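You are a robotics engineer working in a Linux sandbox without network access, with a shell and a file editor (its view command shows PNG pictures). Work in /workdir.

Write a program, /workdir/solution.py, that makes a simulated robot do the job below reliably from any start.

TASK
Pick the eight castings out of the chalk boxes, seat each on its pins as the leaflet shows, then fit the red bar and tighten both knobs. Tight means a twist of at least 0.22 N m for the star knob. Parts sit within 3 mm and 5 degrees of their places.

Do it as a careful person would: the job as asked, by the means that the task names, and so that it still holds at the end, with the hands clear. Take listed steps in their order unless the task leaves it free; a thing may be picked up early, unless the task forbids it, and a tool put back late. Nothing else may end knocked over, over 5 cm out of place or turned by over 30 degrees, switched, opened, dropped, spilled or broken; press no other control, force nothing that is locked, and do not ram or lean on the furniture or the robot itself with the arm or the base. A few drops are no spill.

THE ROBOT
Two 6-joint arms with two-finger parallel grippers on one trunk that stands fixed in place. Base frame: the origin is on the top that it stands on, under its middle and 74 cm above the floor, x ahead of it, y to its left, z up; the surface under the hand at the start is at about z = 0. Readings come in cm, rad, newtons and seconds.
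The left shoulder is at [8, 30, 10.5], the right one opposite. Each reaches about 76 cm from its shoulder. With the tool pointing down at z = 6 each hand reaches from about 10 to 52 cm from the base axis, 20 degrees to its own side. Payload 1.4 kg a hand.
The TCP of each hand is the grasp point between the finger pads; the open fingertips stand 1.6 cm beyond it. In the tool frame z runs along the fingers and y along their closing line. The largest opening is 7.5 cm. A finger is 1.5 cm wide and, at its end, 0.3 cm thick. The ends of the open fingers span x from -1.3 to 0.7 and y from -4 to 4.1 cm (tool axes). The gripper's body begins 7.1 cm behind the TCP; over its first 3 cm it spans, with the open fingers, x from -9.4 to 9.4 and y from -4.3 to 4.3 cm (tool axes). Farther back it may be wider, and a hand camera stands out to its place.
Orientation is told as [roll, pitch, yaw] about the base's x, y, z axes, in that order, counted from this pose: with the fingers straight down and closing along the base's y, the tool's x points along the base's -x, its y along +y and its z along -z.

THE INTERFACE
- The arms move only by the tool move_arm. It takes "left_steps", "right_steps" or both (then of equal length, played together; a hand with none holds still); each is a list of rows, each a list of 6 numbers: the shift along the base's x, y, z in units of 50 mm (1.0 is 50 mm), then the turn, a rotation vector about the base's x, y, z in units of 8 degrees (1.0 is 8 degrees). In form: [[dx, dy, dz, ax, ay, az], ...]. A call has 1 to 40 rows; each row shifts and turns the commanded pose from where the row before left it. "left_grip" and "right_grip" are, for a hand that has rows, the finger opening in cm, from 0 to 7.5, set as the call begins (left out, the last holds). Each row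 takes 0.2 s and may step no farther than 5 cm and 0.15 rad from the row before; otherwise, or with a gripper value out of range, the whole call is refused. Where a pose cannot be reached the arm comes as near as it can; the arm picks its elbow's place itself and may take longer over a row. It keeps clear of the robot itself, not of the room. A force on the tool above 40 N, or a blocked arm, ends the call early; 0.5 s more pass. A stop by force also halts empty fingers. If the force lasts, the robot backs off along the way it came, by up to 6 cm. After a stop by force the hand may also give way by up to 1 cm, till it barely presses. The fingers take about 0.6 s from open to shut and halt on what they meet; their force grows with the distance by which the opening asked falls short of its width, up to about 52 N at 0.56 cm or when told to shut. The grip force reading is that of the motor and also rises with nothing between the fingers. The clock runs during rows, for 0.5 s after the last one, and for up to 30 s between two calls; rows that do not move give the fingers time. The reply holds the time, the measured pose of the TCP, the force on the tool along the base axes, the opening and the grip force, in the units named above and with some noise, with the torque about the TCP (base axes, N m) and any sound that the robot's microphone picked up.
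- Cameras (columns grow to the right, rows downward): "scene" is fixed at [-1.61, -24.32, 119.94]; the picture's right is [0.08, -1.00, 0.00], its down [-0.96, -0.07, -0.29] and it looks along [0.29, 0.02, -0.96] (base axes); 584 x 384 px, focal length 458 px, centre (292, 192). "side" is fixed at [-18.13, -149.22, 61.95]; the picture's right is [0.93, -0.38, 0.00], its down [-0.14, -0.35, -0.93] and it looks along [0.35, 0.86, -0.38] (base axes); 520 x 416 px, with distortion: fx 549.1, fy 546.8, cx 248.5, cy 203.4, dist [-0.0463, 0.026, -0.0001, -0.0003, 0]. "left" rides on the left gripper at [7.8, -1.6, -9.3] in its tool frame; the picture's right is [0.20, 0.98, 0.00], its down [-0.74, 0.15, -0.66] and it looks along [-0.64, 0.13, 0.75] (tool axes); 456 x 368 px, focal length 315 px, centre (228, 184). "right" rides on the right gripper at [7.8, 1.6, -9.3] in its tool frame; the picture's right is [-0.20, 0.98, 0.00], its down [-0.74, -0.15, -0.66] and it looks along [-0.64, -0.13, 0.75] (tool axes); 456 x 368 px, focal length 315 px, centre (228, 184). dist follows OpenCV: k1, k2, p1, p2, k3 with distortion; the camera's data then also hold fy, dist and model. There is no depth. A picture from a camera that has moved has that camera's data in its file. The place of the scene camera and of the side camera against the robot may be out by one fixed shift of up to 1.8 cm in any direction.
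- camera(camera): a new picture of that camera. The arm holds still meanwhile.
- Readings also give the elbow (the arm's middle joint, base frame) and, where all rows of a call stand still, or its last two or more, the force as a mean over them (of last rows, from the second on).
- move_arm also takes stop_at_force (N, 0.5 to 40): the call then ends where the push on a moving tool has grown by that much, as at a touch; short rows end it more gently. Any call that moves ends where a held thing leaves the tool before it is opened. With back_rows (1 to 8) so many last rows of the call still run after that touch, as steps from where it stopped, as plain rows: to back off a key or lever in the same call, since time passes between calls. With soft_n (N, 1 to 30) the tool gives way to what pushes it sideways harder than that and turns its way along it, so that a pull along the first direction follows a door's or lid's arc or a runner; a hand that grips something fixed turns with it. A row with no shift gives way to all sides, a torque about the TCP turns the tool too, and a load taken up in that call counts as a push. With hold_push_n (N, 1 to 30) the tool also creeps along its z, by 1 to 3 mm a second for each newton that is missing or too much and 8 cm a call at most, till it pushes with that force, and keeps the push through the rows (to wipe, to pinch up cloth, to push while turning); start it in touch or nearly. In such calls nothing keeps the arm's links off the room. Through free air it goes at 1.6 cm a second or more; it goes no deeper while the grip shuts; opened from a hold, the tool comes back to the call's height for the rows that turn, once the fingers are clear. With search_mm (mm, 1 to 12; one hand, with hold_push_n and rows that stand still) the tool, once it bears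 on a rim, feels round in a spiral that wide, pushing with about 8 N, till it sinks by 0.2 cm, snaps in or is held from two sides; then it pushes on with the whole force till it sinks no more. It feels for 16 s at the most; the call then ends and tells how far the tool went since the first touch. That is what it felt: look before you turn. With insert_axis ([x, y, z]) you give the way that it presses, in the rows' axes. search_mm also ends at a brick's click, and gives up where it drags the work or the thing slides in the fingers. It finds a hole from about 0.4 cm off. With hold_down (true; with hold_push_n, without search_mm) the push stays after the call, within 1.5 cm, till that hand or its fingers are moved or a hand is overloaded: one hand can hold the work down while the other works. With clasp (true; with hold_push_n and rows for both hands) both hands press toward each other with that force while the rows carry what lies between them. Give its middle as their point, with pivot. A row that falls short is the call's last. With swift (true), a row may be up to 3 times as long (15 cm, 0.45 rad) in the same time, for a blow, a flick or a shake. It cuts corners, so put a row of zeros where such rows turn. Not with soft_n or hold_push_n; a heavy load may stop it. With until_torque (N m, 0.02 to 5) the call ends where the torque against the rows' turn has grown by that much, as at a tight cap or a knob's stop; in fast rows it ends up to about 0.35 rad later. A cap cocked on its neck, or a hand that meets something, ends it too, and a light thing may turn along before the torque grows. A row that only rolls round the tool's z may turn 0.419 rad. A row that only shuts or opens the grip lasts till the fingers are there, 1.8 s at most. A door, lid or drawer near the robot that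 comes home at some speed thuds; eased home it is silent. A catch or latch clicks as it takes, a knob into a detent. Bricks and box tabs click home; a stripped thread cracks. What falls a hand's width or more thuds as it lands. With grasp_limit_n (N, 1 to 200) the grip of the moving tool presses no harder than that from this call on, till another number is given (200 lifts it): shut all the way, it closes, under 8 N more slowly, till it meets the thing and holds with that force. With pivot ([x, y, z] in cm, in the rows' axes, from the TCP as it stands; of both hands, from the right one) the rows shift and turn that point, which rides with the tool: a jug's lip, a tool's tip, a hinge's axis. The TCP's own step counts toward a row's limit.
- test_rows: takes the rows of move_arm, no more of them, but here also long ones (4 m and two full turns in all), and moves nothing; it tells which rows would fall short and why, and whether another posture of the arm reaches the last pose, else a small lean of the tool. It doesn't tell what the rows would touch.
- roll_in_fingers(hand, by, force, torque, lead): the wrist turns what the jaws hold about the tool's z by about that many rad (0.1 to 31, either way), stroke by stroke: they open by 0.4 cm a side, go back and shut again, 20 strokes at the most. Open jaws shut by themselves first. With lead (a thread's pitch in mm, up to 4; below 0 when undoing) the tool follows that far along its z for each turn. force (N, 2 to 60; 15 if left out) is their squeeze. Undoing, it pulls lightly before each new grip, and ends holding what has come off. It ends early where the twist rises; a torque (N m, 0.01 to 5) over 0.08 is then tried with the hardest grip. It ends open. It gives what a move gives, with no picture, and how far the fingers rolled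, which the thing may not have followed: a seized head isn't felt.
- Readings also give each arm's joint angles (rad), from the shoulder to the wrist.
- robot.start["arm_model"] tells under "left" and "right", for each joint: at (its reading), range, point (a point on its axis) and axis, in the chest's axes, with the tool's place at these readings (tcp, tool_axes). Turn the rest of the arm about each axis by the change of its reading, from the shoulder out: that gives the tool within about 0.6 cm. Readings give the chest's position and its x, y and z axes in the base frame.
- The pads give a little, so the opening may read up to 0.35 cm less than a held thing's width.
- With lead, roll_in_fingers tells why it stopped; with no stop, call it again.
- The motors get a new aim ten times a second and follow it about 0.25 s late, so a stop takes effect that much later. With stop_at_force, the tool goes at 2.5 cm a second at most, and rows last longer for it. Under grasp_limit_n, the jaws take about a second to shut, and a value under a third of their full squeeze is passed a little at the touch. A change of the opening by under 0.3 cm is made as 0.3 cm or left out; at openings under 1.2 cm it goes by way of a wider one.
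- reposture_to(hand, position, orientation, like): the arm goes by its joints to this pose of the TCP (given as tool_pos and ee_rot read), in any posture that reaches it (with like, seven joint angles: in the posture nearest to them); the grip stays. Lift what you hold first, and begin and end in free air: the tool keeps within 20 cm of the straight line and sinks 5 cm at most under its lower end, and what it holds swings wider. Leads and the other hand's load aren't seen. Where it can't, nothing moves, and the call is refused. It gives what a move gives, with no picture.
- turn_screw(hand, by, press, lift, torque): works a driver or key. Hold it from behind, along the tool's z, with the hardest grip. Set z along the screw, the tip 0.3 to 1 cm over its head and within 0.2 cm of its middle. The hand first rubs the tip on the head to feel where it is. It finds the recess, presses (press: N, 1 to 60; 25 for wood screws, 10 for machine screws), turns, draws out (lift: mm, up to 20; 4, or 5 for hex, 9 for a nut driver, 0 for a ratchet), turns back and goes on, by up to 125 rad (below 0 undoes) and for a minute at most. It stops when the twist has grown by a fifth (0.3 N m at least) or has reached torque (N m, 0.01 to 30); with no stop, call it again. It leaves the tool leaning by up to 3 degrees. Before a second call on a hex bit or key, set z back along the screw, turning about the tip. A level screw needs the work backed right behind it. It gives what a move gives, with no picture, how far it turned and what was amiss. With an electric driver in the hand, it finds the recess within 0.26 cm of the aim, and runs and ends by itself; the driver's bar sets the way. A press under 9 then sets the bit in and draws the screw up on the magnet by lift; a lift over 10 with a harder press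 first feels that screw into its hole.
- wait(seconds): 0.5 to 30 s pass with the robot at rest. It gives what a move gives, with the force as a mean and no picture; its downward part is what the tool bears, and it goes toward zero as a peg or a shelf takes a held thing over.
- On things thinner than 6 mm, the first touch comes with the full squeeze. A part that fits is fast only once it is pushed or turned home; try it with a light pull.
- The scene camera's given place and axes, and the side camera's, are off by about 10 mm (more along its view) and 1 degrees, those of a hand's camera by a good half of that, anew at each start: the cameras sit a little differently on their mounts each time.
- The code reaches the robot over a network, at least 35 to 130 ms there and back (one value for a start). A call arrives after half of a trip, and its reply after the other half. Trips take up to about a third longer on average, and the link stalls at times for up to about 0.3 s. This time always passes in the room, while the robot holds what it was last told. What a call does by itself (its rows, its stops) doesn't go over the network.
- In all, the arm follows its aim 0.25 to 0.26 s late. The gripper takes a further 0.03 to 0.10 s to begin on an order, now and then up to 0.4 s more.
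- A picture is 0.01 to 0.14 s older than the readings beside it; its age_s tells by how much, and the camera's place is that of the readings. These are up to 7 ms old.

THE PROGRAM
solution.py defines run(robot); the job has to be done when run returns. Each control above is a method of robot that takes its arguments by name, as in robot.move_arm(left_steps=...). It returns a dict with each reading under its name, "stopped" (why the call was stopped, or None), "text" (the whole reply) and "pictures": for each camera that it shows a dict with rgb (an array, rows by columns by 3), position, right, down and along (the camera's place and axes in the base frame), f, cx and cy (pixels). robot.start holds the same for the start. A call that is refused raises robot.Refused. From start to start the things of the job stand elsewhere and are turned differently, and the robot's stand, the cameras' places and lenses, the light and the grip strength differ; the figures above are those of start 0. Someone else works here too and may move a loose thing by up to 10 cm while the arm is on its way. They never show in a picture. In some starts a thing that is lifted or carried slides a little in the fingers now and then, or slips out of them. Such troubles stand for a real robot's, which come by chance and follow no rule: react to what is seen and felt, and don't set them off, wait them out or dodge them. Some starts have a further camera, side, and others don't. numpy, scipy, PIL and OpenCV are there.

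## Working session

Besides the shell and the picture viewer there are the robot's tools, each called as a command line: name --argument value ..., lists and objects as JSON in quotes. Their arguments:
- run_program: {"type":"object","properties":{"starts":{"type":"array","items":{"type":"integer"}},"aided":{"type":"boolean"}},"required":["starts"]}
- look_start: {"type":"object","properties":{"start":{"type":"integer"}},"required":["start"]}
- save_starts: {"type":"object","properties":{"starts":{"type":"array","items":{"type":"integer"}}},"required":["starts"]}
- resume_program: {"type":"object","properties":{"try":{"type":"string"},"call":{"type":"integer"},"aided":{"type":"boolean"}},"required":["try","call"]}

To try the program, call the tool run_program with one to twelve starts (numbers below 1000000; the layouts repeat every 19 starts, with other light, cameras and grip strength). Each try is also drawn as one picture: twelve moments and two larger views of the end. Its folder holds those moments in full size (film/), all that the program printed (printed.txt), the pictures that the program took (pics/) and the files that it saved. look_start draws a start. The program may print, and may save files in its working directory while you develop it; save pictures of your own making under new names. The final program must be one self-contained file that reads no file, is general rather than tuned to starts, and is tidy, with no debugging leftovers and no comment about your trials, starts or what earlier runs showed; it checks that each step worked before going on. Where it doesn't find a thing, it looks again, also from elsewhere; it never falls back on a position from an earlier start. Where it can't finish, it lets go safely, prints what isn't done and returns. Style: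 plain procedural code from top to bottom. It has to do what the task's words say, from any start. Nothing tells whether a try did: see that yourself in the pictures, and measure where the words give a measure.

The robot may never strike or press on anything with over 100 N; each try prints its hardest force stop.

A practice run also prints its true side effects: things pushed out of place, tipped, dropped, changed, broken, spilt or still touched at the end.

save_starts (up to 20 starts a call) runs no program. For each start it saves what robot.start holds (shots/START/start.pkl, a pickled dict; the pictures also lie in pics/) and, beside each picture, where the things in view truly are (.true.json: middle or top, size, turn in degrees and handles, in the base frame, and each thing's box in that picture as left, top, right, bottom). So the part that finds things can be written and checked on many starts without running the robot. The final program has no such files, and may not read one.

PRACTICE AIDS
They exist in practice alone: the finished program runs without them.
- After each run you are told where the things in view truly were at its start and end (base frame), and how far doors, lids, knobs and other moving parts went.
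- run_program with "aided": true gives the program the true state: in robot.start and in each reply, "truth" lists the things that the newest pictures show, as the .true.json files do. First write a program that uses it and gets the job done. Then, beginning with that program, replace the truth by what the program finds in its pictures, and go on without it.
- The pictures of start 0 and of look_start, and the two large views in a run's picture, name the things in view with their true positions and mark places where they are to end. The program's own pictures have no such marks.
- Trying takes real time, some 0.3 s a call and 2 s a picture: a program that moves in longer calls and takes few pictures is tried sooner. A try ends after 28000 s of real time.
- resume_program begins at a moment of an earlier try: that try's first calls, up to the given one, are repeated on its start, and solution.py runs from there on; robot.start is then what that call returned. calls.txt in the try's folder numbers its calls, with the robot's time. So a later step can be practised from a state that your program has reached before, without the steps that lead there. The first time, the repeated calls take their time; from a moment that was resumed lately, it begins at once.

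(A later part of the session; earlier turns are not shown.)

View /workdir/runs/021_start276/film.png

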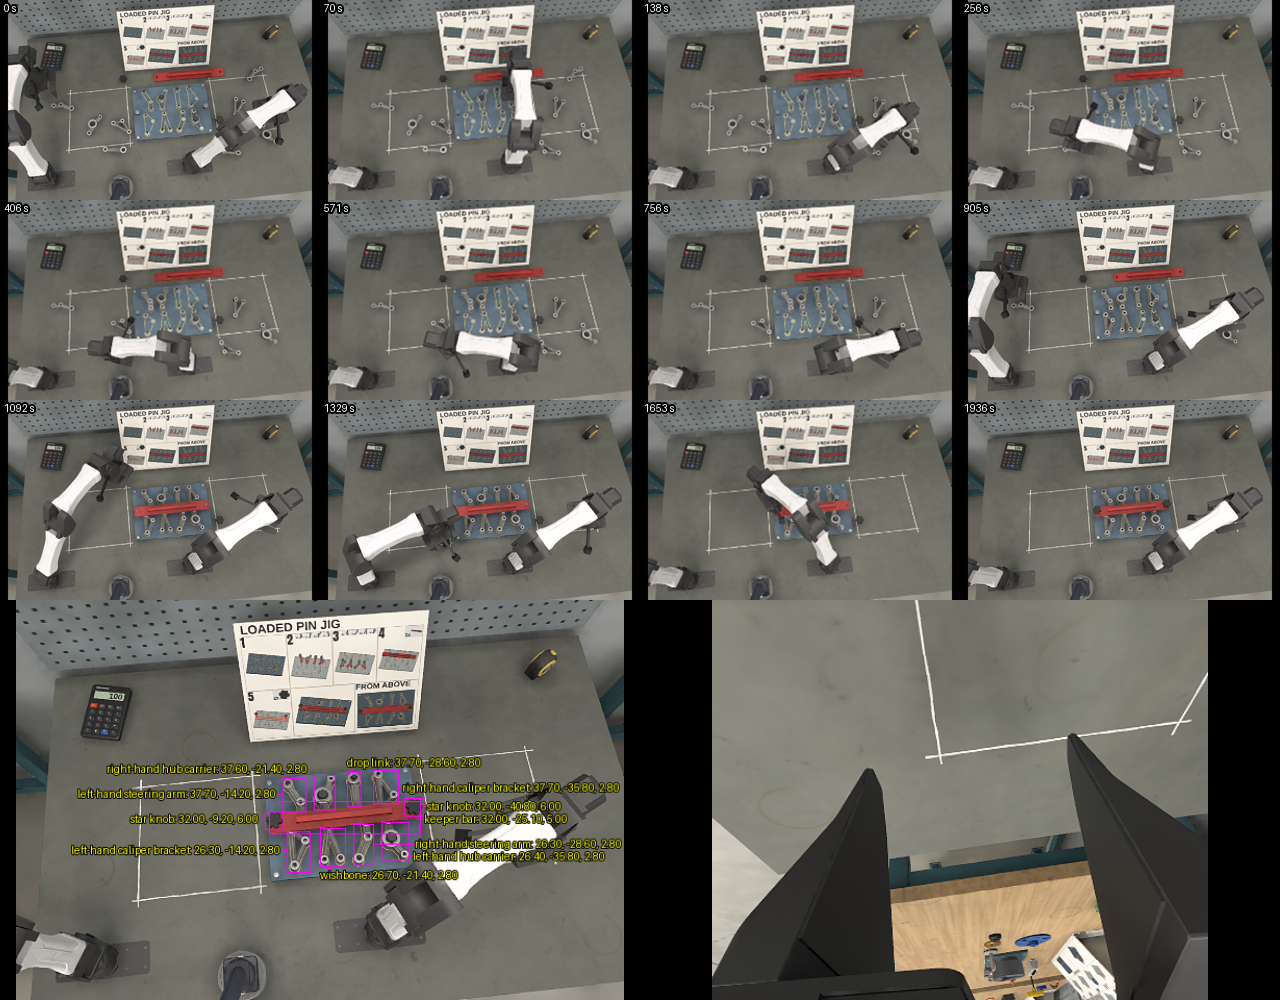

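```bash
cd /workdir && cat src/65_things.py src/70_plan.py
```

```text
# ---------------------------------------------------------------- keeping track of the loose things

def match_near(pic, model, T, search, swing, spread):
    """Fits a model near the pose T: within search cm along its own level, and within the angle swing."""
    step = max(0.12, search / 12)
    shifts = grid_of((search, step), (search, step), (0.7 * (search > 1), 0.7))
    angle = step / norm(model["hull"][:, :2], axis=1).max()
    poses = [T @ turn(z=k * angle) for k in range(-int(swing / angle), int(swing / angle) + 1, 2)] + [T]
    tried = [best_shift(pic, model["channel"], edges_of(model, pic, pose)[::2], pose, shifts) for pose in poses]
    pose = max(tried, key=lambda entry: entry[1])[0]
    for reaches in ((6, 4), (2.5, 1.5)):
        prior = T @ levelled(inv(T) @ pose, 0.0)
        fit = fit_edges(pic, model["channel"], edges_of(model, pic, pose), prior, spread, pose, reaches)
        pose = fit["pose"]
    return fit


def convincing(fit, share=0.75):
    return fit["match"] > share and fit["seen"] > 0.3


def overlap(job, name, T, other, U):
    """Whether two things at these poses would stand on the same ground."""
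    if norm(T[:2, 3] - U[:2, 3]) > 24:
        return False
    a, b = (apply(pose, job["models"][n]["relief"][::19])[:, :2] for n, pose in ((name, T), (other, U)))
    near = cdist(a, b) < 0.3
    return max(near.any(0).mean(), near.any(1).mean()) > 0.12


def claim(job, name, T):
    """Notes where a thing lies; whatever else was thought to lie there doesn't."""
    for other, place in list(job["places"].items()):
        if other != name and other not in job["done"] and overlap(job, name, T, other, place):
            forget(job, other)
    job["places"][name] = T
    job["sure"].add(name)


def forget(job, name):
    job["places"].pop(name, None)
    job["sure"].discard(name)


def note_sighting(job, pic, name, fit):
    """Takes a fit of a thing that lies flat on the table as its place, and learns from it."""
    job["belief"][LOOSE_AT] = *fit["pose"][:2, 3], yaw_of(fit["pose"])
    job["doubt"][LOOSE_AT, :] = job["doubt"][:, LOOSE_AT] = 0
    job["doubt"][LOOSE_AT, LOOSE_AT] = np.diag(DOUBT[LOOSE_AT] ** 2)
    claim(job, name, levelled(learn(job, pic, loose_of, fit)))


def loose_names(job, kind):
    return [name for name, model in job["models"].items() if model["kind"] == kind and name not in job["done"]]


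def beside_jig(job, T):
    """Whether this place is on the table, off the jig and within the arms' range."""
    xy = apply(inv(jig_of(job["belief"])), T[:3, 3])[:2]
    reach = min(norm(T[:2, 3] - BASE[side]) for side in SIDES)
    return (abs(xy) > PLATE_HALF).any() and abs(xy[1]) < TABLE_HALF and reach < 72


def recognise(job, pic, name, middle, half):
    """Looks for a thing around this point in a hand's picture. Other castings are noted too."""
    model, corner, size, cell = job["models"][name], middle[:2] - half, (2 * half, 2 * half), half / 100
    if model["kind"] == "casting":
        spots = spot_castings(pic, [job["models"][n] for n in loose_names(job, "casting")], corner, size, cell)
        distinct = []
        for score, other, T in spots:
            if score > 0.25 and not any(n == other and norm(U - T) < 1 for n, U in distinct):
                distinct.append((other, T))
        fits = [(other, match_near(pic, job["models"][other], T, 0.25, 0, ON_TABLE)) for other, T in distinct[:16]]
        fits = [(other, fit) for other, fit in fits if fit["good"].reshape(-1, 2 * RING_POINTS).mean(1).min() > 0.5]
    elif model["kind"] == "knob":
        spots = spot_knobs(pic, corner, size, cell)
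        fits = [(name, match_near(pic, model, T, 1.44, 30 * DEG, ON_TABLE)) for _, T in spots]
    else:
        T = spot_rectangle(pic, "red", BAR_HALF, 1.0)[1]
        fits = [(name, match_near(pic, model, T, 3.0, 4 * DEG, ON_TABLE))]
    taken = {}
    for other, fit in sorted(fits, key=lambda entry: -entry[1]["match"]):
        T = fit["pose"]
        if (convincing(fit) and fit["seen"] > 0.55 and other not in taken and beside_jig(job, T) and abs(T[2, 3]) < 1.0
                and not any(overlap(job, other, T, n, U["pose"]) for n, U in taken.items())):
            taken[other] = fit
            claim(job, other, levelled(T, 0.0))
    if name in taken:
        note_sighting(job, pic, name, taken[name])
    return name in taken


def survey(job, pic):
    """Gives rough places to the things that no hand camera has confirmed, from a scene picture."""
    if job["leaflet"] is not None:
        hide(pic, np.eye(4), leaflet_face(job["leaflet"], 0.0))
    note_bare_table(job, pic)
    wanted = [name for name in job["models"] if name not in job["sure"]]
    spots = spot_castings(pic, [job["models"][name] for name in wanted if name in NESTS], *TABLE, 0.2)
    if "red bar" in wanted:
        score, T = spot_rectangle(pic, "red", BAR_HALF, 1.0)
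        spots.append((score, "red bar", T))
    for score, T in spot_knobs(pic, *TABLE, 0.2):
        left = T[1, 3] > job["belief"][JIG_AT][1]
        spots += [(0.4 + 0.3 * score - 0.02 * (left != (name == "left knob")), name, T)
                  for name in wanted if job["models"][name]["kind"] == "knob"]
    for name in wanted:
        forget(job, name)
    for score, name, T in sorted(spots, key=lambda entry: -entry[0]):
        if (score > 0.45 and name not in job["places"] and beside_jig(job, T)
                and not any(overlap(job, name, T, other, U) for other, U in job["places"].items())
                and not any(other == name and norm(T[:2, 3] - U[:2, 3]) < 3 for other, U in job["dead ends"])):
            job["places"][name] = T
    draw_maps(job)


def view_place(job, name, target, wide, wish=None):
    """Looks at a point of the table with the hand that sees it best, and tells if the thing is there."""
    draw_maps(job)
    options = []
    for side in SIDES:
        wished = wish is not None and wish[0] == side
        yaw = wish[1] if wished else np.arctan2(target[1] - BASE[side][1], target[0] - BASE[side][0])
        cost, pose = view_from(job, side, target, yaw, (30, 33, 36, 40) if wide else (20, 23, 26, 30, 36), 3.0)
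        options.append((cost - 6 * wished, side, pose))
    cost, side, pose = min(options, key=lambda option: option[0])
    if not np.isfinite(cost):
        return False
    arm = job["arms"][side]
    open_hand(job, arm)
    return travel(job, arm, pose) and recognise(job, look(job, arm), name, target, 17 if wide else 12)


def find(job, name):
    """Gets a close look at a thing: where it was last seen, then by the scene camera, then all over the table."""
    job["dead ends"] = []
    for attempt in range(4):
        if name not in job["places"]:
            for arm in job["arms"].values():
                park(job, arm, (AWAY, ASIDE)[attempt == 2])
            survey(job, scene_picture(job))
        if name in job["places"]:
            place, wish = job["places"][name], None
            plan = plan_move(job, name, ferry=False)
            if plan and name != "red bar":
                wish = plan["side"], yaw_of(place @ job["models"][name]["grips"][plan["grip"]] @ DOWN)
            for wide in (name == "red bar", True):
                if name in job["places"] and view_place(job, name, place[:3, 3] + [0, 0, 1.5], wide, wish):
                    return True
                wish = None
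            if name not in job["places"] or not recover(job, name, place, 0.0):
                job["dead ends"].append((name, place))
                forget(job, name)
            if name in job["done"]:
                return False
    for x, y in sorted(grid_of((27, 18), (72, 18)) + [29, 0], key=lambda xy: xy[1]):
        if beside_jig(job, shift(x, y)) and view_place(job, name, np.array([x, y, 1.5]), True):
            return True
    return False


# ---------------------------------------------------------------- planning

def backed(poses, rise):
    """Tool poses drawn back along the fingers till they are this much higher."""
    result = np.array(poses)
    result[..., :3, 3] += poses[..., :3, 2] * rise / np.minimum(poses[..., 2:3, 2], -0.6)
    return result


def reach_costs(job, side, poses, above):
    """Rules out the poses beyond the arm's limits, and makes those near them dear."""
    room = np.minimum(leeway(job, side, poses), leeway(job, side, above))
    stretch = norm(poses[..., :2, 3] - BASE[side], axis=-1)
    costs = np.interp(room, [-0.035, 0, 0.04, 0.15], [10, 2.5, 0.7, 0]) + (stretch / 50) ** 2
    return np.where(room > -0.035, costs, np.inf)


def room_costs(job, poses, gaps, grazes=0):
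    """Rules out the poses at which the hand, opened this wide, would touch something; a close pass is dear.

    So many points of the fingers may graze something, at a cost.
    """
    costs, gaps = np.zeros(len(poses)), np.ceil(4 * gaps) / 4
    for gap in np.unique(gaps):
        points, which = hand_points(gap), gaps == gap
        on_body = points[:, 2] <= -4.5
        close = heights_over(job["close map"], poses[which], points)
        count = (close[:, ~on_body] <= 0.1).sum(1)
        wide = clearance(job["wide map"], poses[which], points[on_body])
        costs[which] = np.where((count <= grazes) & (close[:, on_body].min(1) > 0.8),
                                np.interp(wide, [-20, 0, 0.5, 2], [20, 8, 1.5, 0]) + 1.5 * count, np.inf)
    return costs


def room_above(job, pose, gap, top):
    """How far the hand has to draw back from this pose for its fingertips to be over top and clear of all else."""
    rises = top - apply(pose, (0, 0, TIP))[2] + np.arange(0, 3.0, 0.25)
    clear = clearance(job["wide map"], np.array([backed(pose, rise) for rise in rises]), hand_points(gap)) > 0.3
    return rises[np.r_[clear[:-1], True].argmax()]


def table_costs(job, side, model, place, spare=SPARE):
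    """For each grip, the cost of taking the thing from this place on the table or leaving it there."""
    poses = place @ model["grips"]
    crowded = clearance(job["wide map"], poses, grid_of((0.5, 1), (3.0, 1), (0, 1)) + [0, 0, TIP]) < 0
    room = room_costs(job, poses, model["widths"] + spare, 0 if spare == SPARE else 8)
    return reach_costs(job, side, poses, backed(poses, 4.0)) + room + crowded


def nest_costs(job, side, model):
    """For each grip, the least cost of fitting the thing, and by how much it is then turned in its nest."""
    turns = np.arange(model["turns"]) * 2 * np.pi / model["turns"]
    costs = []
    for angle in turns:
        poses = jig_of(job["belief"]) @ model["nest"] @ turn(z=angle) @ model["grips"]
        cost = reach_costs(job, side, poses, shift(z=model["entry"] + 1.5) @ poses)
        cost += room_costs(job, poses, model["widths"] + 0.9)
        if model["kind"] == "knob":
            cost += np.where((model["leans"] == 0) & ~model["rough"], abs(joints_for(job, side, poses)[:, 5]), np.inf)
        costs.append(2 * cost + model["costs"] + model["setbacks"][side] + 8 * model["rough"])
    return np.min(costs, 0), turns[np.argmin(costs, 0)]


def free_spots(job, model):
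    """Places on the table where the thing could lie with room all round it."""
    spots = np.array([flat(x + 28, y, yaw * DEG) for x, y, yaw in grid_of((18, 3), (54, 3), (165, 30))])
    spots = spots[abs(spots[:, 1, 3] - job["belief"][JIG_AT][1]) < 56]
    outline = cv2.convexHull(model["relief"][:, :2].astype(np.float32))[::2, 0]
    points = at_height(np.r_[outline + 1.0 * outline / norm(outline, axis=1, keepdims=True),
                             model["relief"][::251, :2]], 0.0)
    return spots[clearance(job["wide map"] + ~job["bare"], spots, points) > -0.1]


def plan_move(job, name, spare=SPARE, ferry=True):
    """The hand, grip and goal for a thing: its nest, or else a spot from which a new grip gets it there."""
    model, place = job["models"][name], levelled(job["places"][name], 0.0)
    draw_maps(job, name, trim=1.0 if spare == SPARE else 2.2)
    take = np.array([table_costs(job, side, model, place, spare) + model["setbacks"][side] for side in SIDES])
    fit, turns = np.swapaxes([nest_costs(job, side, model) for side in SIDES], 0, 1)
    best = np.unravel_index((take + fit).argmin(), take.shape)
    cost, plan = (take + fit)[best], dict(side=SIDES[best[0]], grip=best[1], spot=None, turn=turns[best])
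    if ferry and cost > fit.min() + 4.0 and np.isfinite(take).any():
        detour, other = plan_ferry(job, model, place, take + model["costs"], fit)
        cost, plan = (detour, other) if detour + 1.0 < cost else (cost, plan)
    return dict(plan, spare=spare) if np.isfinite(cost) else None


def plan_ferry(job, model, place, take, fit):
    """The best spot on the table to move a thing to, given the costs of taking it and of fitting it."""
    note_bare_table(job, scene_picture(job))
    spots = free_spots(job, model)
    way = 0.02 * norm(spots[:, :2, 3] - place[:2, 3], axis=1)

    def by_reach(side, costs):
        cheapest = np.argsort(costs)[:16]
        poses = spots[:, None] @ model["grips"][cheapest]
        return np.minimum((reach_costs(job, side, poses, poses) + costs[cheapest]).min(1), SECOND_MOVE)

    guess = way + sum(np.minimum(*map(by_reach, SIDES, leg)) for leg in (take, fit))
    best, hits = (np.inf, None), 0
    for k in np.argsort(guess)[:1200:3]:
        there = np.array([table_costs(job, side, model, spots[k]) for side in SIDES])
        onward = min((there + fit).min(), SECOND_MOVE - np.isfinite(there).mean())
        index, grip = np.unravel_index((take + there).argmin(), there.shape)
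        total = (take + there)[index, grip] + way[k] + onward
        if total < best[0]:
            best = (total, dict(side=SIDES[index], grip=grip, spot=spots[k], turn=0.0))
        hits += total < SECOND_MOVE - 1
        if hits >= 25:
            break
    return best


def note_setback(job, name, plan):
    """Makes a grip that didn't work, and those like it, dearer from now on; more so if the arm refused the pose."""
    model = job["models"][name]
    apart = norm(model["grips"] - model["grips"][plan["grip"]], axis=(1, 2))
    cost, spread = (4.0, 0.6) if job["arms"][plan["side"]]["barred"] else (1.5, 0.4)
    model["setbacks"][plan["side"]] += cost * np.exp(-(apart / spread) ** 2)
```

```bash
cd /workdir && cat src/80_handle.py src/82_right.py
```

```text
# ---------------------------------------------------------------- taking, carrying and setting down

def pick(job, arm, name, grip, spare):
    """Takes a thing that has just been seen on the table and lifts it, aiming by sight on the way down."""
    model = job["models"][name]
    on_thing, width = model["grips"][grip], model["widths"][grip]
    if model["kind"] == "knob" or spare < SPARE:
        set_fingers(job, arm, min(OPEN, width + spare))
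    else:
        open_hand(job, arm)
    draw_maps(job)
    over = room_above(job, job["places"][name] @ on_thing, arm["gap"], model["hull"][:, 2].max() + 0.5)
    if not travel(job, arm, backed(job["places"][name] @ on_thing, over + 2.0)):
        return False
    for search in (1.5, 0.6):
        pic = look(job, arm)
        fit = match_near(pic, model, job["places"][name], search, 6 * DEG, ON_TABLE)
        if not convincing(fit, 0.65):
            slide(job, arm, backed(pic["tool"], 2.0), 2.0)
            return False
        note_sighting(job, pic, name, fit)
        if search > 1:
            steer(job, arm, backed(job["places"][name] @ on_thing, over), width, 0.25)
    if arm["gap"] > width + spare + 0.3:
        set_fingers(job, arm, width + spare)
    if take(job, arm, name, on_thing, width, over):
        slide(job, arm, backed(tool_of(job, arm), 4.0), 1.0)
    return arm["thing"] is not None


def steer(job, arm, goal, width, tolerance):
    """Brings the fingertips, this far apart, to where the goal puts them. False if they stay far off."""
    tips = np.array([(0, way * width / 2, TIP) for way in (-1, 1)])
    slide(job, arm, goal, 0.8)
    settle(job, arm, goal, tips, tolerance, 2)
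    return miss_of(job, arm, goal, tips) < 0.7


def take(job, arm, name, on_thing, width, over):
    """Goes down from this far over a thing and shuts the fingers on it. The arm notes its pose in the tool's frame."""
    if not steer(job, arm, job["places"][name] @ on_thing, width, 0.18):
        slide(job, arm, backed(tool_of(job, arm), over + 1.0), 0.8)
        return False
    held, opening = inv(tool_of(job, arm)) @ job["places"][name], arm["gap"]
    if job["models"][name]["kind"] == "knob":
        # Jaws that snap shut on the edge of a round thing shoot it away.
        set_fingers(job, arm, 0.0, GENTLE)
    set_fingers(job, arm, 0.0)
    if abs(arm["gap"] - width) > 0.8:
        let_go(job, arm, opening)
        return False
    arm["thing"], arm["held"] = job["models"][name], shift(y=inv(on_thing)[1, 3] - held[1, 3]) @ held
    forget(job, name)
    draw_maps(job)
    return True


def let_go(job, arm, opening):
    """Opens the fingers and draws them straight back. A thing that they held is taken to stay where it is."""
    tool = tool_of(job, arm)
    if arm["thing"]:
        job["places"][arm["thing"]["name"]], arm["thing"] = thing_of(job, arm), None
    set_fingers(job, arm, min(OPEN, opening))
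    slide(job, arm, backed(tool, 4.2), 0.8)


def check_hold(job, arm, pic):
    """Notes how the thing sits in the fingers, as this picture shows it. False if it isn't seen there."""
    model, held = arm["thing"], arm["held"]
    fit = match_near(pic, model, pic["tool"] @ held, 0.5, 8 * DEG, IN_HAND)
    if fit["match"] < 0.8:
        tilts = (9, 3) if model["kind"] == "bar" else (30, 6)
        slid = [pic["tool"] @ shift(z=z) @ turn(y=tilt * DEG) @ held for z, tilt in grid_of((0.6, 0.6), tilts)]
        shifts = at_height(grid_of((1.5, 0.15), (1.5, 0.15)), 0.0)
        tried = [best_shift(pic, model["channel"], edges_of(model, pic, pose)[::2], pose, shifts) for pose in slid]
        other = match_near(pic, model, max(tried, key=lambda entry: entry[1])[0], 0.25, 4 * DEG, IN_HAND)
        fit = other if other["match"] > max(fit["match"] + 0.1, 0.8) else fit
    if fit["match"] < 0.6:
        return False
    seen = inv(pic["tool"]) @ fit["pose"]
    arm["held"] = seen @ shift((inv(seen) @ held)[0, 3]) if model["kind"] == "bar" else seen
    return True


def set_down(job, arm, pose):
    """Lowers the held thing till it meets the table in this pose, and lets go."""
    if any(arm["thing"] and travel(job, arm, backed(pose @ inv(arm["held"]), 3.5)) for _ in range(3)):
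        if arm["thing"] and arm["held"][2, 2] < -0.6:
            check_hold(job, arm, look(job, arm))
        for rise in (1.4, 0.0):
            if arm["thing"]:
                z = -0.3 if arm["thing"]["kind"] == "knob" and tilt_of(pose) < 5 * DEG else 0.1
                slide(job, arm, backed(shift(z=z) @ pose @ inv(arm["held"]), rise), 0.5, touching=not rise)
    let_go(job, arm, arm["gap"] + SPARE)


# ---------------------------------------------------------------- fitting things to the jig

def see_nest(job, arm, pic):
    """The jig's pose in the picture of a hand that holds a thing. By a stud, the fitted bar shows it best."""
    jig = see_jig(job, pic)
    if arm["thing"]["kind"] == "knob":
        bar, pic = job["models"]["red bar"], dict(pic, hidden=pic["hidden"].copy())
        hide(pic, pic["tool"] @ arm["held"], grid_of((2.2, 4.4), (2.2, 4.4), (1.5, 3.0)) + [0, 0, 1.5])
        fit = match_near(pic, bar, jig @ bar["nest"], 0.4, 0, np.array([0.01, 0.01, 0.01, 0.3, 0.3, 0.15]))
        if fit["match"] > 0.7 and fit["good"].sum() > 30:
            jig = learn(job, aim_camera(job, pic), lambda belief: jig_of(belief) @ bar["nest"], fit) @ inv(bar["nest"])
    return jig


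def line_up(job, arm, target, tries):
    """Brings the held thing to this pose on the jig, by sight. Returns where that is for the arm, or None."""
    for attempt in range(tries + 1):
        pic = look(job, arm)
        if not arm["thing"] or not check_hold(job, arm, pic):
            return None
        marks, tolerance = arm["thing"]["marks"], 0.17 if arm["thing"]["kind"] == "casting" else 0.13
        goal = see_nest(job, arm, pic) @ target
        misses = apply(thing_of(job, arm), marks) - apply(goal, marks)
        aside = norm(misses[:, :2], axis=1).max()
        if attempt == tries or (aside < tolerance and abs(misses[:, 2]).max() < 0.3):
            return goal if aside < 0.6 else None
        if slide(job, arm, goal @ inv(arm["held"]), 0.6):
            settle(job, arm, goal @ inv(arm["held"]), apply(arm["held"], marks), tolerance, 2)


def view_bar_end(job, arm):
    """Brings the free hand to where it looks across the held bar's nearer end. Returns that hand, or None."""
    helper, jig = other_arm(job, arm), jig_of(job["belief"])
    target = apply(jig, (0, np.sign(BASE[helper["side"]][1]) * BAR_HALF[0], STUD_TOP))
    draw_maps(job, standing=arm)
    cost, pose = view_from(job, helper["side"], target, yaw_of(jig), (22, 26, 30, 36, 42), 25.0)
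    open_hand(job, helper)
    arrived = np.isfinite(cost) and swing_to(job, helper, joints_for(job, helper["side"], pose))
    draw_maps(job)
    return helper if arrived else None


def check_bar_end(job, arm, helper):
    """Notes how the bar sits lengthwise in the fingers, which only the other hand's camera can see."""
    pic = look(job, arm)
    check_hold(job, arm, pic)
    expected = inv(see_jig(job, pic)) @ thing_of(job, arm)
    pic = look(job, helper)
    jig = see_jig(job, pic)
    rows, columns = np.indices(pic["hidden"].shape)
    along = on_plane(pic, inv(jig) @ pic["pose"], np.dstack([columns, rows]), expected[2, 3])[0][..., 1]
    pic["hidden"] = np.maximum(pic["hidden"], along * np.sign(BASE[helper["side"]][1]) < 7).astype(np.float32)
    fit = match_near(pic, arm["thing"], jig @ expected, 1.5, 0, np.array([0.02, 0.01, 0.02, 0.6, 0.3, 0.15]))
    if fit["match"] > 0.6:
        arm["held"] = arm["held"] @ shift((inv(jig @ expected) @ fit["pose"])[0, 3])


def lower(job, arm, above, depth):
    """Lowers the held thing from this pose in stages, feeling round where it comes to rest. True if it went down."""
    spiral = [shift(*0.45 * np.sin(a / 4) * np.array([np.cos(a), np.sin(a)])) for a in np.linspace(0, 4 * np.pi, 33)]
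    for share in (0.4, 0.7, 1.0):
        goal = shift(z=-share * depth) @ above @ inv(arm["held"])
        slide(job, arm, goal, 0.35, touching=True)
        if arm["thing"] and tool_of(job, arm)[2, 3] > goal[2, 3] + 0.5:
            drive(job, arm, joints_for(job, arm["side"], spiral @ goal), touching=True)
        if not arm["thing"] or tool_of(job, arm)[2, 3] > goal[2, 3] + 0.5:
            return False
    return True


def seat(job, arm, turned):
    """Gets the held thing onto its pins or studs; a knob till its thread has taken. The hand keeps its hold."""
    model, helper = arm["thing"], None
    nest, hover = model["nest"] @ turn(z=turned), model["entry"] + HOVER
    if not travel(job, arm, jig_of(job["belief"]) @ shift(z=hover + 1.0 + model["weight"]) @ nest @ inv(arm["held"])):
        return False
    if model["kind"] == "bar" and line_up(job, arm, shift(z=hover + 0.3) @ nest, 2) is not None:
        helper = view_bar_end(job, arm)
    for nudge in NUDGES:
        if helper and arm["thing"]:
            check_bar_end(job, arm, helper)
        above = line_up(job, arm, shift(*nudge, hover) @ nest, 4)
        if above is None:
            return False
        if start_thread(job, arm, above) if model["kind"] == "knob" else lower(job, arm, above, hover):
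            return True
        if arm["thing"]:
            slide(job, arm, above @ inv(arm["held"]), 0.6)
    return False


def check_off(job, arm, name):
    """Counts a thing as done if the hand's camera sees it in its nest, from where it is or from farther off."""
    model = job["models"][name]
    if norm((job["places"][name] - jig_of(job["belief"]) @ model["nest"])[:2, 3]) > 1.5:
        return False
    for distance in (None, 22, 30):
        nest = jig_of(job["belief"]) @ model["nest"]
        if distance:
            draw_maps(job)
            cost, pose = view_from(job, arm["side"], nest[:3, 3], 0.0, distance + np.arange(0, 12, 3), 1.0)
            if not np.isfinite(cost) or not travel(job, arm, pose):
                continue
        open_hand(job, arm)
        pic = look(job, arm)
        fit_nest = see_jig(job, pic) @ model["nest"]
        fit = match_near(pic, model, fit_nest, 0.25, np.pi / 6 * (model["kind"] == "knob"), ON_TABLE)
        misses = apply(inv(fit_nest) @ fit["pose"], model["marks"]) - model["marks"]
        if convincing(fit) and (abs(misses) < IN_NEST[model["kind"]]).all():
            claim(job, name, nest)
            job["done"].add(name)
            return True
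    return False


# ---------------------------------------------------------------- setting a fallen thing upright

def all_round_grips(model):
    """The tool's poses on a thing from every side, across it or by its faces, and its width in each."""
    lines = [(flat(x, y, yaw, z), width) for x, y, z, yaw, width in model["lines"]]
    lines += [(shift(*xy.mean(0)) @ turn(x=way * np.pi / 2), np.nan) for xy, *_ in model["prisms"] for way in (-1, 1)]
    ways = np.array([turn(y=k * 15 * DEG) @ DOWN @ shift(z=-depth) for k in range(24) for depth in (-0.3, 0.3, 1.0)])
    depths, backs = np.array(FINGER_SECTIONS)[::-1, :2].T
    grips, widths = [], []
    for line, width in lines:
        x, y, z = np.moveaxis(apply_each(inv(line @ ways), model["relief"][::5]), -1, 0)
        between = (z < TIP) & (x < 0.7) & (x > np.interp(z, depths, backs))
        low, high = np.where(between, y, 9).min(1), np.where(between, y, -9).max(1)
        for k in np.flatnonzero(((z > -5.5) | (abs(x) > 11)).all(1) & (high > low) & ~(abs(high - low - width) > 0.4)):
            grips.append(line @ ways[k] @ shift(y=(low[k] + high[k]) / 2))
            widths.append(high[k] - low[k])
    return np.array(grips), np.array(widths)


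def release_poses(model, lying):
    """Ways to stand a thing on the table, with costs.

    From the cheap ones it tips onto its foot. Dearer ones bring it nearer to upright, and the last keeps it as it lies.
    """
    middle, foot, ways = model["relief"].mean(0), model["hull"][model["hull"][:, 2] < 0.2], spokes(24)
    reaches = (foot - middle)[:, :2] @ ways.T
    poses, costs = [np.eye(4)], [0.0]
    for way, reach in zip(ways, reaches.max(0)):
        for tilt in np.array([12, 25, 36, 46, 58, 68, 80, 92, 102]) * DEG:
            falls_flat = (middle[2] * np.sin(tilt) * ways @ way < 0.72 * np.cos(tilt) * reaches.max(0)).all()
            if falls_flat or tilt < tilt_of(lying) - 50 * DEG:
                poses.append(turn(-tilt * way[1], tilt * way[0]))
                costs.append(3 * tilt if falls_flat else 3 + 6 * tilt + 3 * reach)
    poses = np.array(poses + [lying])
    poses[:, :3, 3] -= apply_each(poses, middle[None])[:, 0]
    poses[:, 2, 3] -= apply_each(poses, model["hull"])[..., 2].min(1)
    return poses, np.array(costs + [30.0])


def plan_righting(job, side, name, tried):
    """How to take a fallen thing and where to let go of it, or None. The jaws may come askew and square it up."""
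    model, lying = job["models"][name], job["places"][name]
    draw_maps(job, name)
    grips, widths = all_round_grips(model)
    skews = np.array([shift(z=0.8) @ turn(x, 0, z) @ shift(z=-0.8) for x, z in SKEWS])
    picks = np.argwhere((lying @ grips[:, None] @ skews)[..., 2, 2] < -0.6)
    grips, widths, skews = grips[picks[:, 0]], widths[picks[:, 0]], skews[picks[:, 1]]
    poses, askew = lying @ grips @ skews, picks[:, 1] > 0
    lever = norm(grips[:, :3, 3] + 0.8 * grips[:, :3, 2] - model["relief"].mean(0), axis=1)
    take = sum(reach_costs(job, side, poses, above) for above in (backed(poses, 4.0), shift(z=5.0) @ poses)) / 2
    take += room_costs(job, poses, widths + 1.2 + 0.5 * askew, 6) + 0.5 * lever + 4 * (1 + poses[:, 2, 2]) + 5 * askew
    take += 2.5 * ((abs(grips[:, 2, 1]) > 0.9) & (widths < 1.7))
    take += sum(4 * np.exp(-norm(grips - grip, axis=(1, 2)) ** 2) for grip in tried)
    stands, costs = release_poses(model, lying)
    pairs = []
    for k in np.argsort(take)[:600]:
        points, tools = hand_points(widths[k] + 1.6), stands @ grips[k]
        low = (apply_each(tools, points)[..., 2] - 0.8 * (points[:, 2] < -4.5)).min(1)
        total = np.where((low > 0.2) & (tools[:, 2, 2] < -0.25), take[k] + costs + 3 * (1 + tools[:, 2, 2]), np.inf)
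        pairs += [(total[j], k, j) for j in np.argsort(total)[:2] if np.isfinite(total[j])]
    spots, best = free_spots(job, model), (np.inf, None)
    way = 0.03 * norm((spots - lying)[:, :2, 3], axis=1) + 0.1 * abs(norm(spots[:, :2, 3] - BASE[side], axis=1) - 36)
    for cost, k, j in sorted(pairs)[:80] * bool(len(spots)):
        tools = spots @ stands[j] @ grips[k]
        costs = cost + way + reach_costs(job, side, tools, backed(tools, 4.0))
        near = np.argsort(costs)[:60]
        costs = costs[near] + room_costs(job, tools[near], np.full(len(near), widths[k] + 2.5))
        if costs.min() < best[0]:
            best = costs.min(), dict(side=side, grip=grips[k], skew=skews[k], width=widths[k], cost=costs.min(),
                                     stand=spots[near[costs.argmin()]] @ stands[j])
    return best[1]


def set_upright(job, name, plan):
    """Takes a thing as it lies, stands it on the table as planned, and lets it tip onto its foot."""
    model, lying, arm = job["models"][name], job["places"][name], job["arms"][plan["side"]]
    on_thing = plan["grip"] @ plan["skew"]
    open_hand(job, arm)
    draw_maps(job)
    over = room_above(job, lying @ on_thing, OPEN, apply(lying, model["hull"])[:, 2].max() + 0.5)
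    if not travel(job, arm, backed(lying @ on_thing, over + 0.5)):
        return
    pic = evidence(job, look(job, arm), name, lying[:3, 3])
    lying = max((shift(*xy) @ lying for xy in grid_of((1.05, 0.15), (1.05, 0.15))),
                key=lambda T: agreement(job, model, [pic], T) - 30 * norm(T - lying))
    job["places"][name] = tool_of(job, arm) @ arm["mount"] @ inv(pic["pose"]) @ lying
    set_fingers(job, arm, min(OPEN, plan["width"] + 1.6))
    slide(job, arm, backed(job["places"][name] @ on_thing, over), 0.8)
    if take(job, arm, name, on_thing, plan["width"], over):
        slide(job, arm, shift(z=5.0) @ tool_of(job, arm), 0.8)
        arm["held"] = plan["skew"] @ arm["held"]
        set_down(job, arm, plan["stand"])


def recover(job, name, last, reach):
    """Looks for a thing in any attitude within reach of where it last was, and rights it.

    True once it lies upright on the table, or in its nest. One that seems to stand just where a
    close look has missed it may be propped on something, so it is moved as well.
    """
    model, tried = job["models"][name], []
    targets = [last[:2, 3] + offset for offset in ([(0, 0)] + list(reach * spokes(6)) * (reach > 0))]
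    for _ in range(14):
        target = np.r_[targets[0], 2.5]
        job["places"][name] = job["places"].get(name, last)
        draw_maps(job)
        views = {side: views_round(job, side, target, model["kind"] == "bar") for side in SIDES}
        side = min(SIDES, key=lambda side: views[side][0])
        arm = job["arms"][side]
        open_hand(job, arm)
        pics = [look(job, arm) for pose in views[side][1] if travel(job, arm, pose)]
        pics = [evidence(job, pic, name, target) for pic in pics]
        T = locate(job, model, pics, target) if len(pics) > 1 else None
        if T is None or T[0, 3] > WALL_X or not borne_out(model, pics, T):
            targets = targets[1:]
            if not targets:
                break
            continue
        job["places"][name], targets[0] = T, T[:2, 3]
        puzzling = not reach and not tried and norm((T - last)[:2, 3]) < 3.0
        if tilt_of(T) < 15 * DEG and beside_jig(job, T) and abs(T[2, 3]) < 1.0 and not puzzling:
            claim(job, name, levelled(T, 0.0))
            return True
        if tilt_of(T) < 10 * DEG and model["kind"] != "knob" and check_off(job, arm, name):
            return True
        if norm((T[:3, 3] - target)[:2]) < 5.0:
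            note_bare_table(job, scene_picture(job))
            plans = [plan for plan in (plan_righting(job, side, name, tried) for side in SIDES) if plan]
            if not plans:
                break
            plan = min(plans, key=lambda plan: plan["cost"])
            tried.append(plan["grip"])
            set_upright(job, name, plan)
            targets[0] = job["places"][name][:2, 3]
    return False
```

```bash
cd /workdir && cat src/75_fallen.py src/85_knob.py src/90_run.py
```

```text
# ---------------------------------------------------------------- finding a thing that has fallen

def evidence(job, pic, name, target):
    """Adds three maps to a hand's picture: edges, brass, and votes for this thing's colour.

    A vote is 1 where the colour shows, -1 where it doesn't, and 0 where something else may hide it.
    """
    seen, model = see_jig(job, aim_camera(job, pic)), job["models"][name]
    jig = jig_of(job["belief"])
    pic["pose"] = jig @ inv(seen) @ pic["pose"]
    if job["leaflet"] is not None:
        hide(pic, shift(-0.7, 0, -1.5), leaflet_face(job["leaflet"], 1.0))
    plate = cover(pic, dict(corners=at_height(grid_of((1, 2), (1, 2)) * PLATE_HALF, 0.0)[None]), jig)
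    shade, mauve, blue = (cv2.blur(pic[channel], (3, 3)) - np.median(np.r_[0, pic[channel][pic["hidden"] + off == 0]])
                          for channel, off in (("shade", 0), ("mauve", plate), ("blue", plate)))
    grey = np.minimum(mauve / 0.012 + 3 * cv2.erode(plate, np.ones((11, 11))), 2.6 - abs(blue - 0.02) / 0.045)
    brass = (blue < -0.3) & (mauve - blue / 2 > 0.12) & (mauve < 0.08)
    level = {"casting": np.where(pic["colour"].max(2) > 248, 1.0, grey), "bar": mauve / 0.17,
             "knob": np.maximum((4 * mauve - shade) / 0.5, 2 * brass)}[model["kind"]]
    votes, known = cv2.morphologyEx(np.tanh(2 * level - 2), cv2.MORPH_OPEN, None), np.zeros(level.shape, np.uint8)
    if model["kind"] != "bar":
        known = cover(pic, job["jig"], jig) | cover(pic, job["body"], np.eye(4))
        for other in job["places"].keys() - {name}:
            known |= cover(pic, job["models"][other], job["places"][other])
        unknown = cv2.erode((votes > known + pic["hidden"]).astype(np.uint8), None)
        _, blobs, stats, _ = cv2.connectedComponentsWithStats(unknown)
        areas = stats[:, cv2.CC_STAT_AREA] * (norm(pic["pose"][:3, 3] - target) / pic["f"]) ** 2
        known |= unknown & (areas > 3 * np.ptp(model["hull"], axis=0)[:2].prod())[blobs]
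    maps = dict(votes=np.where(cv2.dilate(known, np.ones((5, 5))), np.minimum(votes, 0) * (known == 0), votes),
                brass=brass, edges=np.tanh(np.hypot(*np.gradient(pic["shade"])) / 0.06))
    return dict(pic, **{key: np.pad((image * (1 - pic["hidden"]))[1:-1, 1:-1], 1).astype(np.float32)
                        for key, image in maps.items()})


def agreement(job, model, pics, T):
    """How many pixels speak for a thing at this pose; fewer if it floats over the table or sinks into it."""
    low = apply(T, model["hull"])[:, 2].min()
    total = -300 * (low if beside_jig(job, T) else min(low - PLATE_TOP, 0)) ** 2
    for pic in pics:
        mask = cover(pic, model, T)
        total += pic["votes"][mask > 0].sum() + 2 * pic["edges"][mask > cv2.erode(mask, None)].sum()
        if model["kind"] == "knob":
            insert = cover(pic, dict(corners=model["corners"][-1:] * [1, 1, 0.3]), T) > pic["hidden"]
            total += (3 * pic["brass"][insert] - 0.5 * ((pic["pose"] - T)[:3, 3] @ T[:3, 2] < 0)).sum()
    return total


def stir(model, step, twirl=(0, 0, 0)):
    """The change of pose that moves a thing's points by about these six lengths, after a turn about its middle."""
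    middle, radii = shift(z=model["hull"][:, 2].max() / 2), np.sqrt(model["spread"].sum() - model["spread"])
    return middle @ twist(step / np.r_[radii, 1, 1, 1]) @ turn(*twirl) @ inv(middle)


def climb(model, score, poses, sizes, width):
    """Improves each pose by random steps of these sizes, width of them at a time."""
    dice = np.random.default_rng(0)
    for size in sizes:
        steps = size * dice.normal(size=(width, 6)) * (dice.random((width, 6)) < 0.6)
        tried = poses[:, None] @ np.array([np.eye(4)] + [stir(model, step) for step in steps])
        poses = tried[np.arange(len(poses)), np.reshape(score(tried.reshape(-1, 4, 4)), (len(poses), -1)).argmax(1)]
    return poses


def best_of(score, poses, count):
    """So many poses that differ from each other, best first."""
    kept = []
    for T in poses[np.argsort(score(poses))[::-1]]:
        if len(kept) < count and all(norm((T - U)[:3] * [2, 2, 3, 1]) > 1.5 for U in kept):
            kept.append(T)
    return np.array(kept)


def rough_poses(model, pics, target):
    """Poses in any attitude at which a thing lies within what all pictures show of its colour."""
    half, cell = 12.0 + norm(model["hull"], axis=1).max(), 0.3
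    corner, shape = np.r_[target[:2] - half, -0.6], np.array([2 * half / cell, 2 * half / cell, 40], int)
    voxels = corner + cell * np.moveaxis(np.indices(shape), 0, -1)
    volume = np.mean([sample(cv2.blur(pic["votes"], (7, 7)), project(pic, np.eye(4), voxels)) for pic in pics], 0)
    volume = np.pad(volume[1:-1, 1:-1, 1:-1], 1, constant_values=-1)
    dice = np.random.default_rng(0)
    points = dice.choice(model["relief"], 80)

    def score(poses):
        cells = np.clip(np.rint((apply_each(poses, points) - corner) / cell).astype(int), 0, shape - 1)
        return volume[cells[..., 0], cells[..., 1], cells[..., 2]].mean(1)

    weights = np.maximum(volume.ravel(), 0.0).astype(float) ** 4 + 1e-9
    poses = np.tile(np.eye(4), (30000, 1, 1))
    poses[:, :3, :3] = Rotation.from_quat(dice.normal(size=(len(poses), 4))).as_matrix()
    poses[:, :3, 3] = (dice.choice(voxels.reshape(-1, 3), len(poses), p=weights / weights.sum())
                       - np.einsum("nij,nj->ni", poses[:, :3, :3], dice.choice(points, len(poses))))
    return best_of(score, climb(model, score, best_of(score, poses, 200), np.geomspace(1.0, 0.15, 20), 30), 30)


def locate(job, model, pics, target):
    """The likeliest pose of a thing near this point, however it lies."""
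    def score(poses):
        return [agreement(job, model, pics, T) for T in poses]

    def polished(T):
        result = minimize(lambda step: -score([T @ stir(model, step)])[0], np.zeros(6), method="Nelder-Mead",
                          options=dict(initial_simplex=0.35 * np.eye(7, 6) - 0.05, maxfev=250, xatol=0.02, fatol=5))
        return T @ stir(model, result.x)

    twirls = np.array([stir(model, np.zeros(6), k * np.pi / 5 * axis) for k in range(10) for axis in np.eye(3)[:2]])
    poses = rough_poses(model, pics, target)
    for _ in range(2):
        poses = best_of(score, (poses[:, None] @ twirls).reshape(-1, 4, 4), 16)
        poses = best_of(score, climb(model, score, poses, [0.5, 0.4, 0.3, 0.3, 0.2, 0.2], 15), 5)
        poses = best_of(score, np.array([polished(T) for T in poses]), 3)
    return poses[0]


def borne_out(model, pics, T):
    """Whether the pictures show a thing's colour where this pose puts it, and not around it."""
    inside, around = [np.zeros(1)], [np.zeros(1)]
    for pic in pics:
        mask = cover(pic, model, T)
        inside.append(pic["votes"][mask > 0])
        around.append(pic["votes"][cv2.dilate(mask, np.ones((13, 13))) > cv2.dilate(mask, np.ones((5, 5)))])
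    inside, around = np.concatenate(inside), np.concatenate(around).clip(0)
    return inside.mean() - 4 * around.mean() > max(0.18, 0.35 * abs(inside).mean())


def views_round(job, side, target, far):
    """Poses from which a hand sees a place from four sides, and their cost."""
    toward = np.arctan2(target[1] - BASE[side][1], target[0] - BASE[side][0])
    views = [view_from(job, side, target, toward + yaw * DEG, np.arange(32 if far else 24, 42, 3), 20.0)
             for yaw in (-90, -30, 30, 90)]
    return sum(min(cost, 100) for cost, _ in views), [pose for cost, pose in views if np.isfinite(cost)]


# ---------------------------------------------------------------- turning the knobs

def screw_poses(job, arm, foot, angles, pitch=0.0):
    """The tool's poses when it is turned clockwise by these angles about a knob whose foot is at this point."""
    poses = shift(*foot) @ hinge(2, yaw_of(thing_of(job, arm)) - angles)
    poses[:, 2, 3] -= pitch * angles / (2 * np.pi)
    return poses @ inv(arm["held"])


def turning_room(job, arm, foot, way):
    """How far the hand can turn about the knob: clockwise for way 1, else the other way."""
    angles = np.arange(0, 200, 5) * DEG
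    free = leeway(job, arm["side"], screw_poses(job, arm, foot, way * angles)) > 0.04
    free[:free[:8].argmax() + 1] = True
    return angles[np.argmin(np.r_[free[1:], False])]


def stroke(job, arm, foot, angle, pace, pitch=0.0, **options):
    """Turns the hand clockwise about the knob, by pace a row."""
    poses = screw_poses(job, arm, foot, np.linspace(0, angle, int(abs(angle) / pace) + 2)[1:], pitch)
    return drive(job, arm, joints_for(job, arm["side"], poses), touching=True, **options)


def start_thread(job, arm, above):
    """Presses the held knob lightly on its stud and turns it. True if a light pull then doesn't lift it."""
    pressed = shift(z=-HOVER - LEAD_IN - 0.25) @ above
    slide(job, arm, pressed @ inv(arm["held"]), 0.3, touching=True)
    angle = turning_room(job, arm, pressed[:3, 3], 1)
    stroke(job, arm, pressed[:3, 3], angle, 5 * DEG)
    tool = tool_of(job, arm)
    slide(job, arm, shift(z=0.9) @ tool, 0.4, touching=True)
    if arm["thing"] and tool_of(job, arm)[2, 3] < tool[2, 3] + 0.4:
        slide(job, arm, tool, 0.4, touching=True)
        return True
    if arm["thing"] and slide(job, arm, shift(z=1.3) @ tool, 0.4):
        stroke(job, arm, thing_of(job, arm)[:3, 3], -angle, 7.5 * DEG)
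    return False


def draw_tight(job, arm, foot):
    """Turns on in small steps. True once the knob resists with the twist asked for."""
    for pose in screw_poses(job, arm, foot, np.arange(1, 17) * 1.5 * DEG):
        if arm["twist"] <= TIGHT:
            drive(job, arm, joints_for(job, arm["side"], pose[None]), touching=True)
    return arm["twist"] > TIGHT


def wind_back(job, arm, model, foot):
    """Opens the fingers, turns the hand back by whole lobes, and shuts them. True if they hold the knob."""
    set_fingers(job, arm, KNOB_OPENING)
    if not arm["in_step"]:
        get_in_step(job, arm)
    for lean in np.array([0, 8, 16]) * DEG:
        arm["held"] = inv(model["grips"][np.isclose(model["leans"], lean)][0])
        if turning_room(job, arm, foot, 1) + turning_room(job, arm, foot, -1) > 140 * DEG:
            break
    stroke(job, arm, foot, -(turning_room(job, arm, foot, -1) // (60 * DEG)) * 60 * DEG, 7.5 * DEG)
    settle(job, arm, screw_poses(job, arm, foot, np.zeros(1))[0], np.zeros((1, 3)), 0.3, 1)
    set_fingers(job, arm, 0.0)
    return 3.0 < arm["gap"] < 4.1


def reach_for_knob(job, arm, model, rise):
    """Brings the open hand down, by sight, round a knob that stands this far up its stud. Returns the knob's foot."""
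    on_stud, grips = model["nest"] @ shift(z=rise), model["grips"][model["leans"] == 0]
    grip = grips[leeway(job, arm["side"], jig_of(job["belief"]) @ on_stud @ grips).argmax()]
    draw_maps(job)
    set_fingers(job, arm, KNOB_OPENING)
    if not travel(job, arm, backed(jig_of(job["belief"]) @ on_stud @ grip, 4.0)):
        return None
    knob = see_jig(job, look(job, arm)) @ on_stud
    slide(job, arm, backed(knob @ grip, 2.5), 0.8)
    return knob[:3, 3] if steer(job, arm, knob @ grip, KNOB_OPENING, 0.2) else None


def tighten(job, arm):
    """Turns the started knob down stroke by stroke, slowly toward the end of its thread, till it is tight.

    After a missed hold the hand comes down on the knob anew, then the other hand does. A knob that
    neither finds on its stud has fallen.
    """
    model, foot = arm["thing"], thing_of(job, arm)[:3, 3]
    job["places"][model["name"]], arm["thing"] = thing_of(job, arm), None
    turns_left, felt = (model["entry"] - LEAD_IN) / PITCH, False
    for attempt, arm in enumerate((arm, arm, other_arm(job, arm), arm)):
        if attempt:
            foot = reach_for_knob(job, arm, model, max(turns_left, 0) * PITCH)
        while foot is not None and turns_left > -3 and wind_back(job, arm, model, foot):
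            angle, before, felt = turning_room(job, arm, foot, 1), arm["q"][5], felt or attempt > 0
            if angle < 30 * DEG:
                break
            whole = stroke(job, arm, foot, angle, (7.5 if turns_left > 1.5 else 3.0) * DEG, PITCH, until_torque=0.3)
            turns = (angle if whole else max(before - arm["q"][5], 0.3)) / (2 * np.pi)
            turns_left, foot = turns_left - turns, foot - [0, 0, PITCH * turns]
            if (arm["twist"] > 0.25 or not whole) and draw_tight(job, arm, foot):
                let_go(job, arm, KNOB_OPENING)
                if not check_off(job, arm, model["name"]):
                    job["stuck"].add(model["name"])
                return
        let_go(job, arm, KNOB_OPENING)
        if turns_left <= -3:
            break
    job["stuck" if felt or turns_left <= -3 else "fallen"].add(model["name"])


# ---------------------------------------------------------------- the job

def new_job(robot):
    models = [*map(casting_model, NESTS), bar_model(), knob_model("left knob", 1), knob_model("right knob", -1)]
    return {"robot": robot, "arms": {side: new_arm(robot.start, side) for side in SIDES},
            "models": {model["name"]: model for model in models},
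            "outlines": jig_map(), "jig": jig_model(), "body": body_model(), "belief": np.zeros(len(DOUBT)),
            "doubt": np.diag(DOUBT ** 2), "scene fix": np.eye(4), "jig seen": False, "leaflet": None,
            "places": {}, "sure": set(), "done": set(), "fallen": set(), "stuck": set(), "dead ends": [],
            "bare": np.zeros(MAP[1], bool)}


def get_bearings(job):
    """Parks the arms, finds the jig and the leaflet, calibrates both arms, and surveys the table."""
    draw_maps(job)
    for arm in job["arms"].values():
        drive(job, arm, joint_path(arm["q"], TUCKED + [arm["q"][0], 0, 0, 0, 0, 0], 0.0, 5.0), rest=0)
    for posture in (AWAY, ASIDE, AWAY):
        for arm in job["arms"].values():
            park(job, arm, posture)
        pic = scene_picture(job)
        score, rough = spot_rectangle(pic, "blue", PLATE_HALF, PLATE_TOP)
        if score >= 0.2:
            break
    else:
        return False
    job["belief"][JIG_AT] = *rough[:2, 3], yaw_of(rough), PLATE_TOP
    job["jig seen"], job["leaflet"] = True, spot_leaflet(pic, rough)
    draw_maps(job)
    for side in sorted(SIDES, key=lambda side: -norm(rough[:2, 3] - BASE[side])):
        views = JIG_VIEWS if norm(rough[:2, 3] - BASE[side]) < 48 else JIG_VIEWS[:3]
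        if not calibrate(job, job["arms"][side], views) and not calibrate(job, job["arms"][side], JIG_VIEWS[::-1]):
            return False
    job["scene fix"] = shift(*(jig_of(job["belief"]) - rough)[:2, 3])
    pic["pose"] = job["scene fix"] @ pic["given"]
    job["leaflet"] = spot_leaflet(pic, jig_of(job["belief"]))
    survey(job, pic)
    return True


def install(job, name):
    """Gets one thing into its place on the jig, starting over from a new look after each mishap."""
    model = job["models"][name]
    for _ in range(12):
        if name in job["fallen"]:
            recover(job, name, job["places"][name], 18.0)
            job["fallen"].discard(name)
        if name in job["done"] | job["stuck"] or not find(job, name):
            return
        plan = plan_move(job, name) or plan_move(job, name, LEAST_SPARE)
        if plan is None:
            return
        arm, origin = job["arms"][plan["side"]], levelled(job["places"][name], 0.0)
        arm["barred"] = False
        if not pick(job, arm, name, plan["grip"], plan["spare"]):
            note_setback(job, name, plan)
        elif plan["spot"] is not None:
            set_down(job, arm, plan["spot"])
        elif not seat(job, arm, plan["turn"]):
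            if arm["thing"]:
                note_setback(job, name, plan)
                set_down(job, arm, origin)
        elif model["kind"] == "knob":
            tighten(job, arm)
        else:
            let_go(job, arm, arm["gap"] + (1.1 if model["kind"] == "casting" else SPARE))
            if not check_off(job, arm, name):
                job["fallen"].add(name)
        if arm["gap"] < 0.5:
            let_go(job, arm, 0.0)


def load_jig(job):
    """The leaflet's steps in their order. A thing that fails is tried again after the others."""
    for step in (list(NESTS), ["red bar"], ["left knob", "right knob"]):
        for name in step + step:
            install(job, name)
        if not job["done"].issuperset(step):
            return


def clear_away(job):
    """Lays down whatever a hand still holds, and parks the arms."""
    draw_maps(job)
    for arm in job["arms"].values():
        if arm["thing"]:
            spots = free_spots(job, arm["thing"])
            spots = spots[leeway(job, arm["side"], spots @ inv(arm["held"])) > 0]
            here = thing_of(job, arm)
            set_down(job, arm, min(spots, key=lambda spot: norm(spot - here), default=levelled(here, 0.0)))
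        park(job, arm, ASIDE)


def run(robot):
    job = new_job(robot)
    try:
        if get_bearings(job):
            load_jig(job)
    except (robot.Refused, cv2.error, ValueError) as error:
        print("Stopped:", error)
    clear_away(job)
    left = [name for name in job["models"] if name not in job["done"]]
    print("Not done: " + ", ".join(left) if left else "Done: castings seated, bar fitted, both knobs tight.")
```

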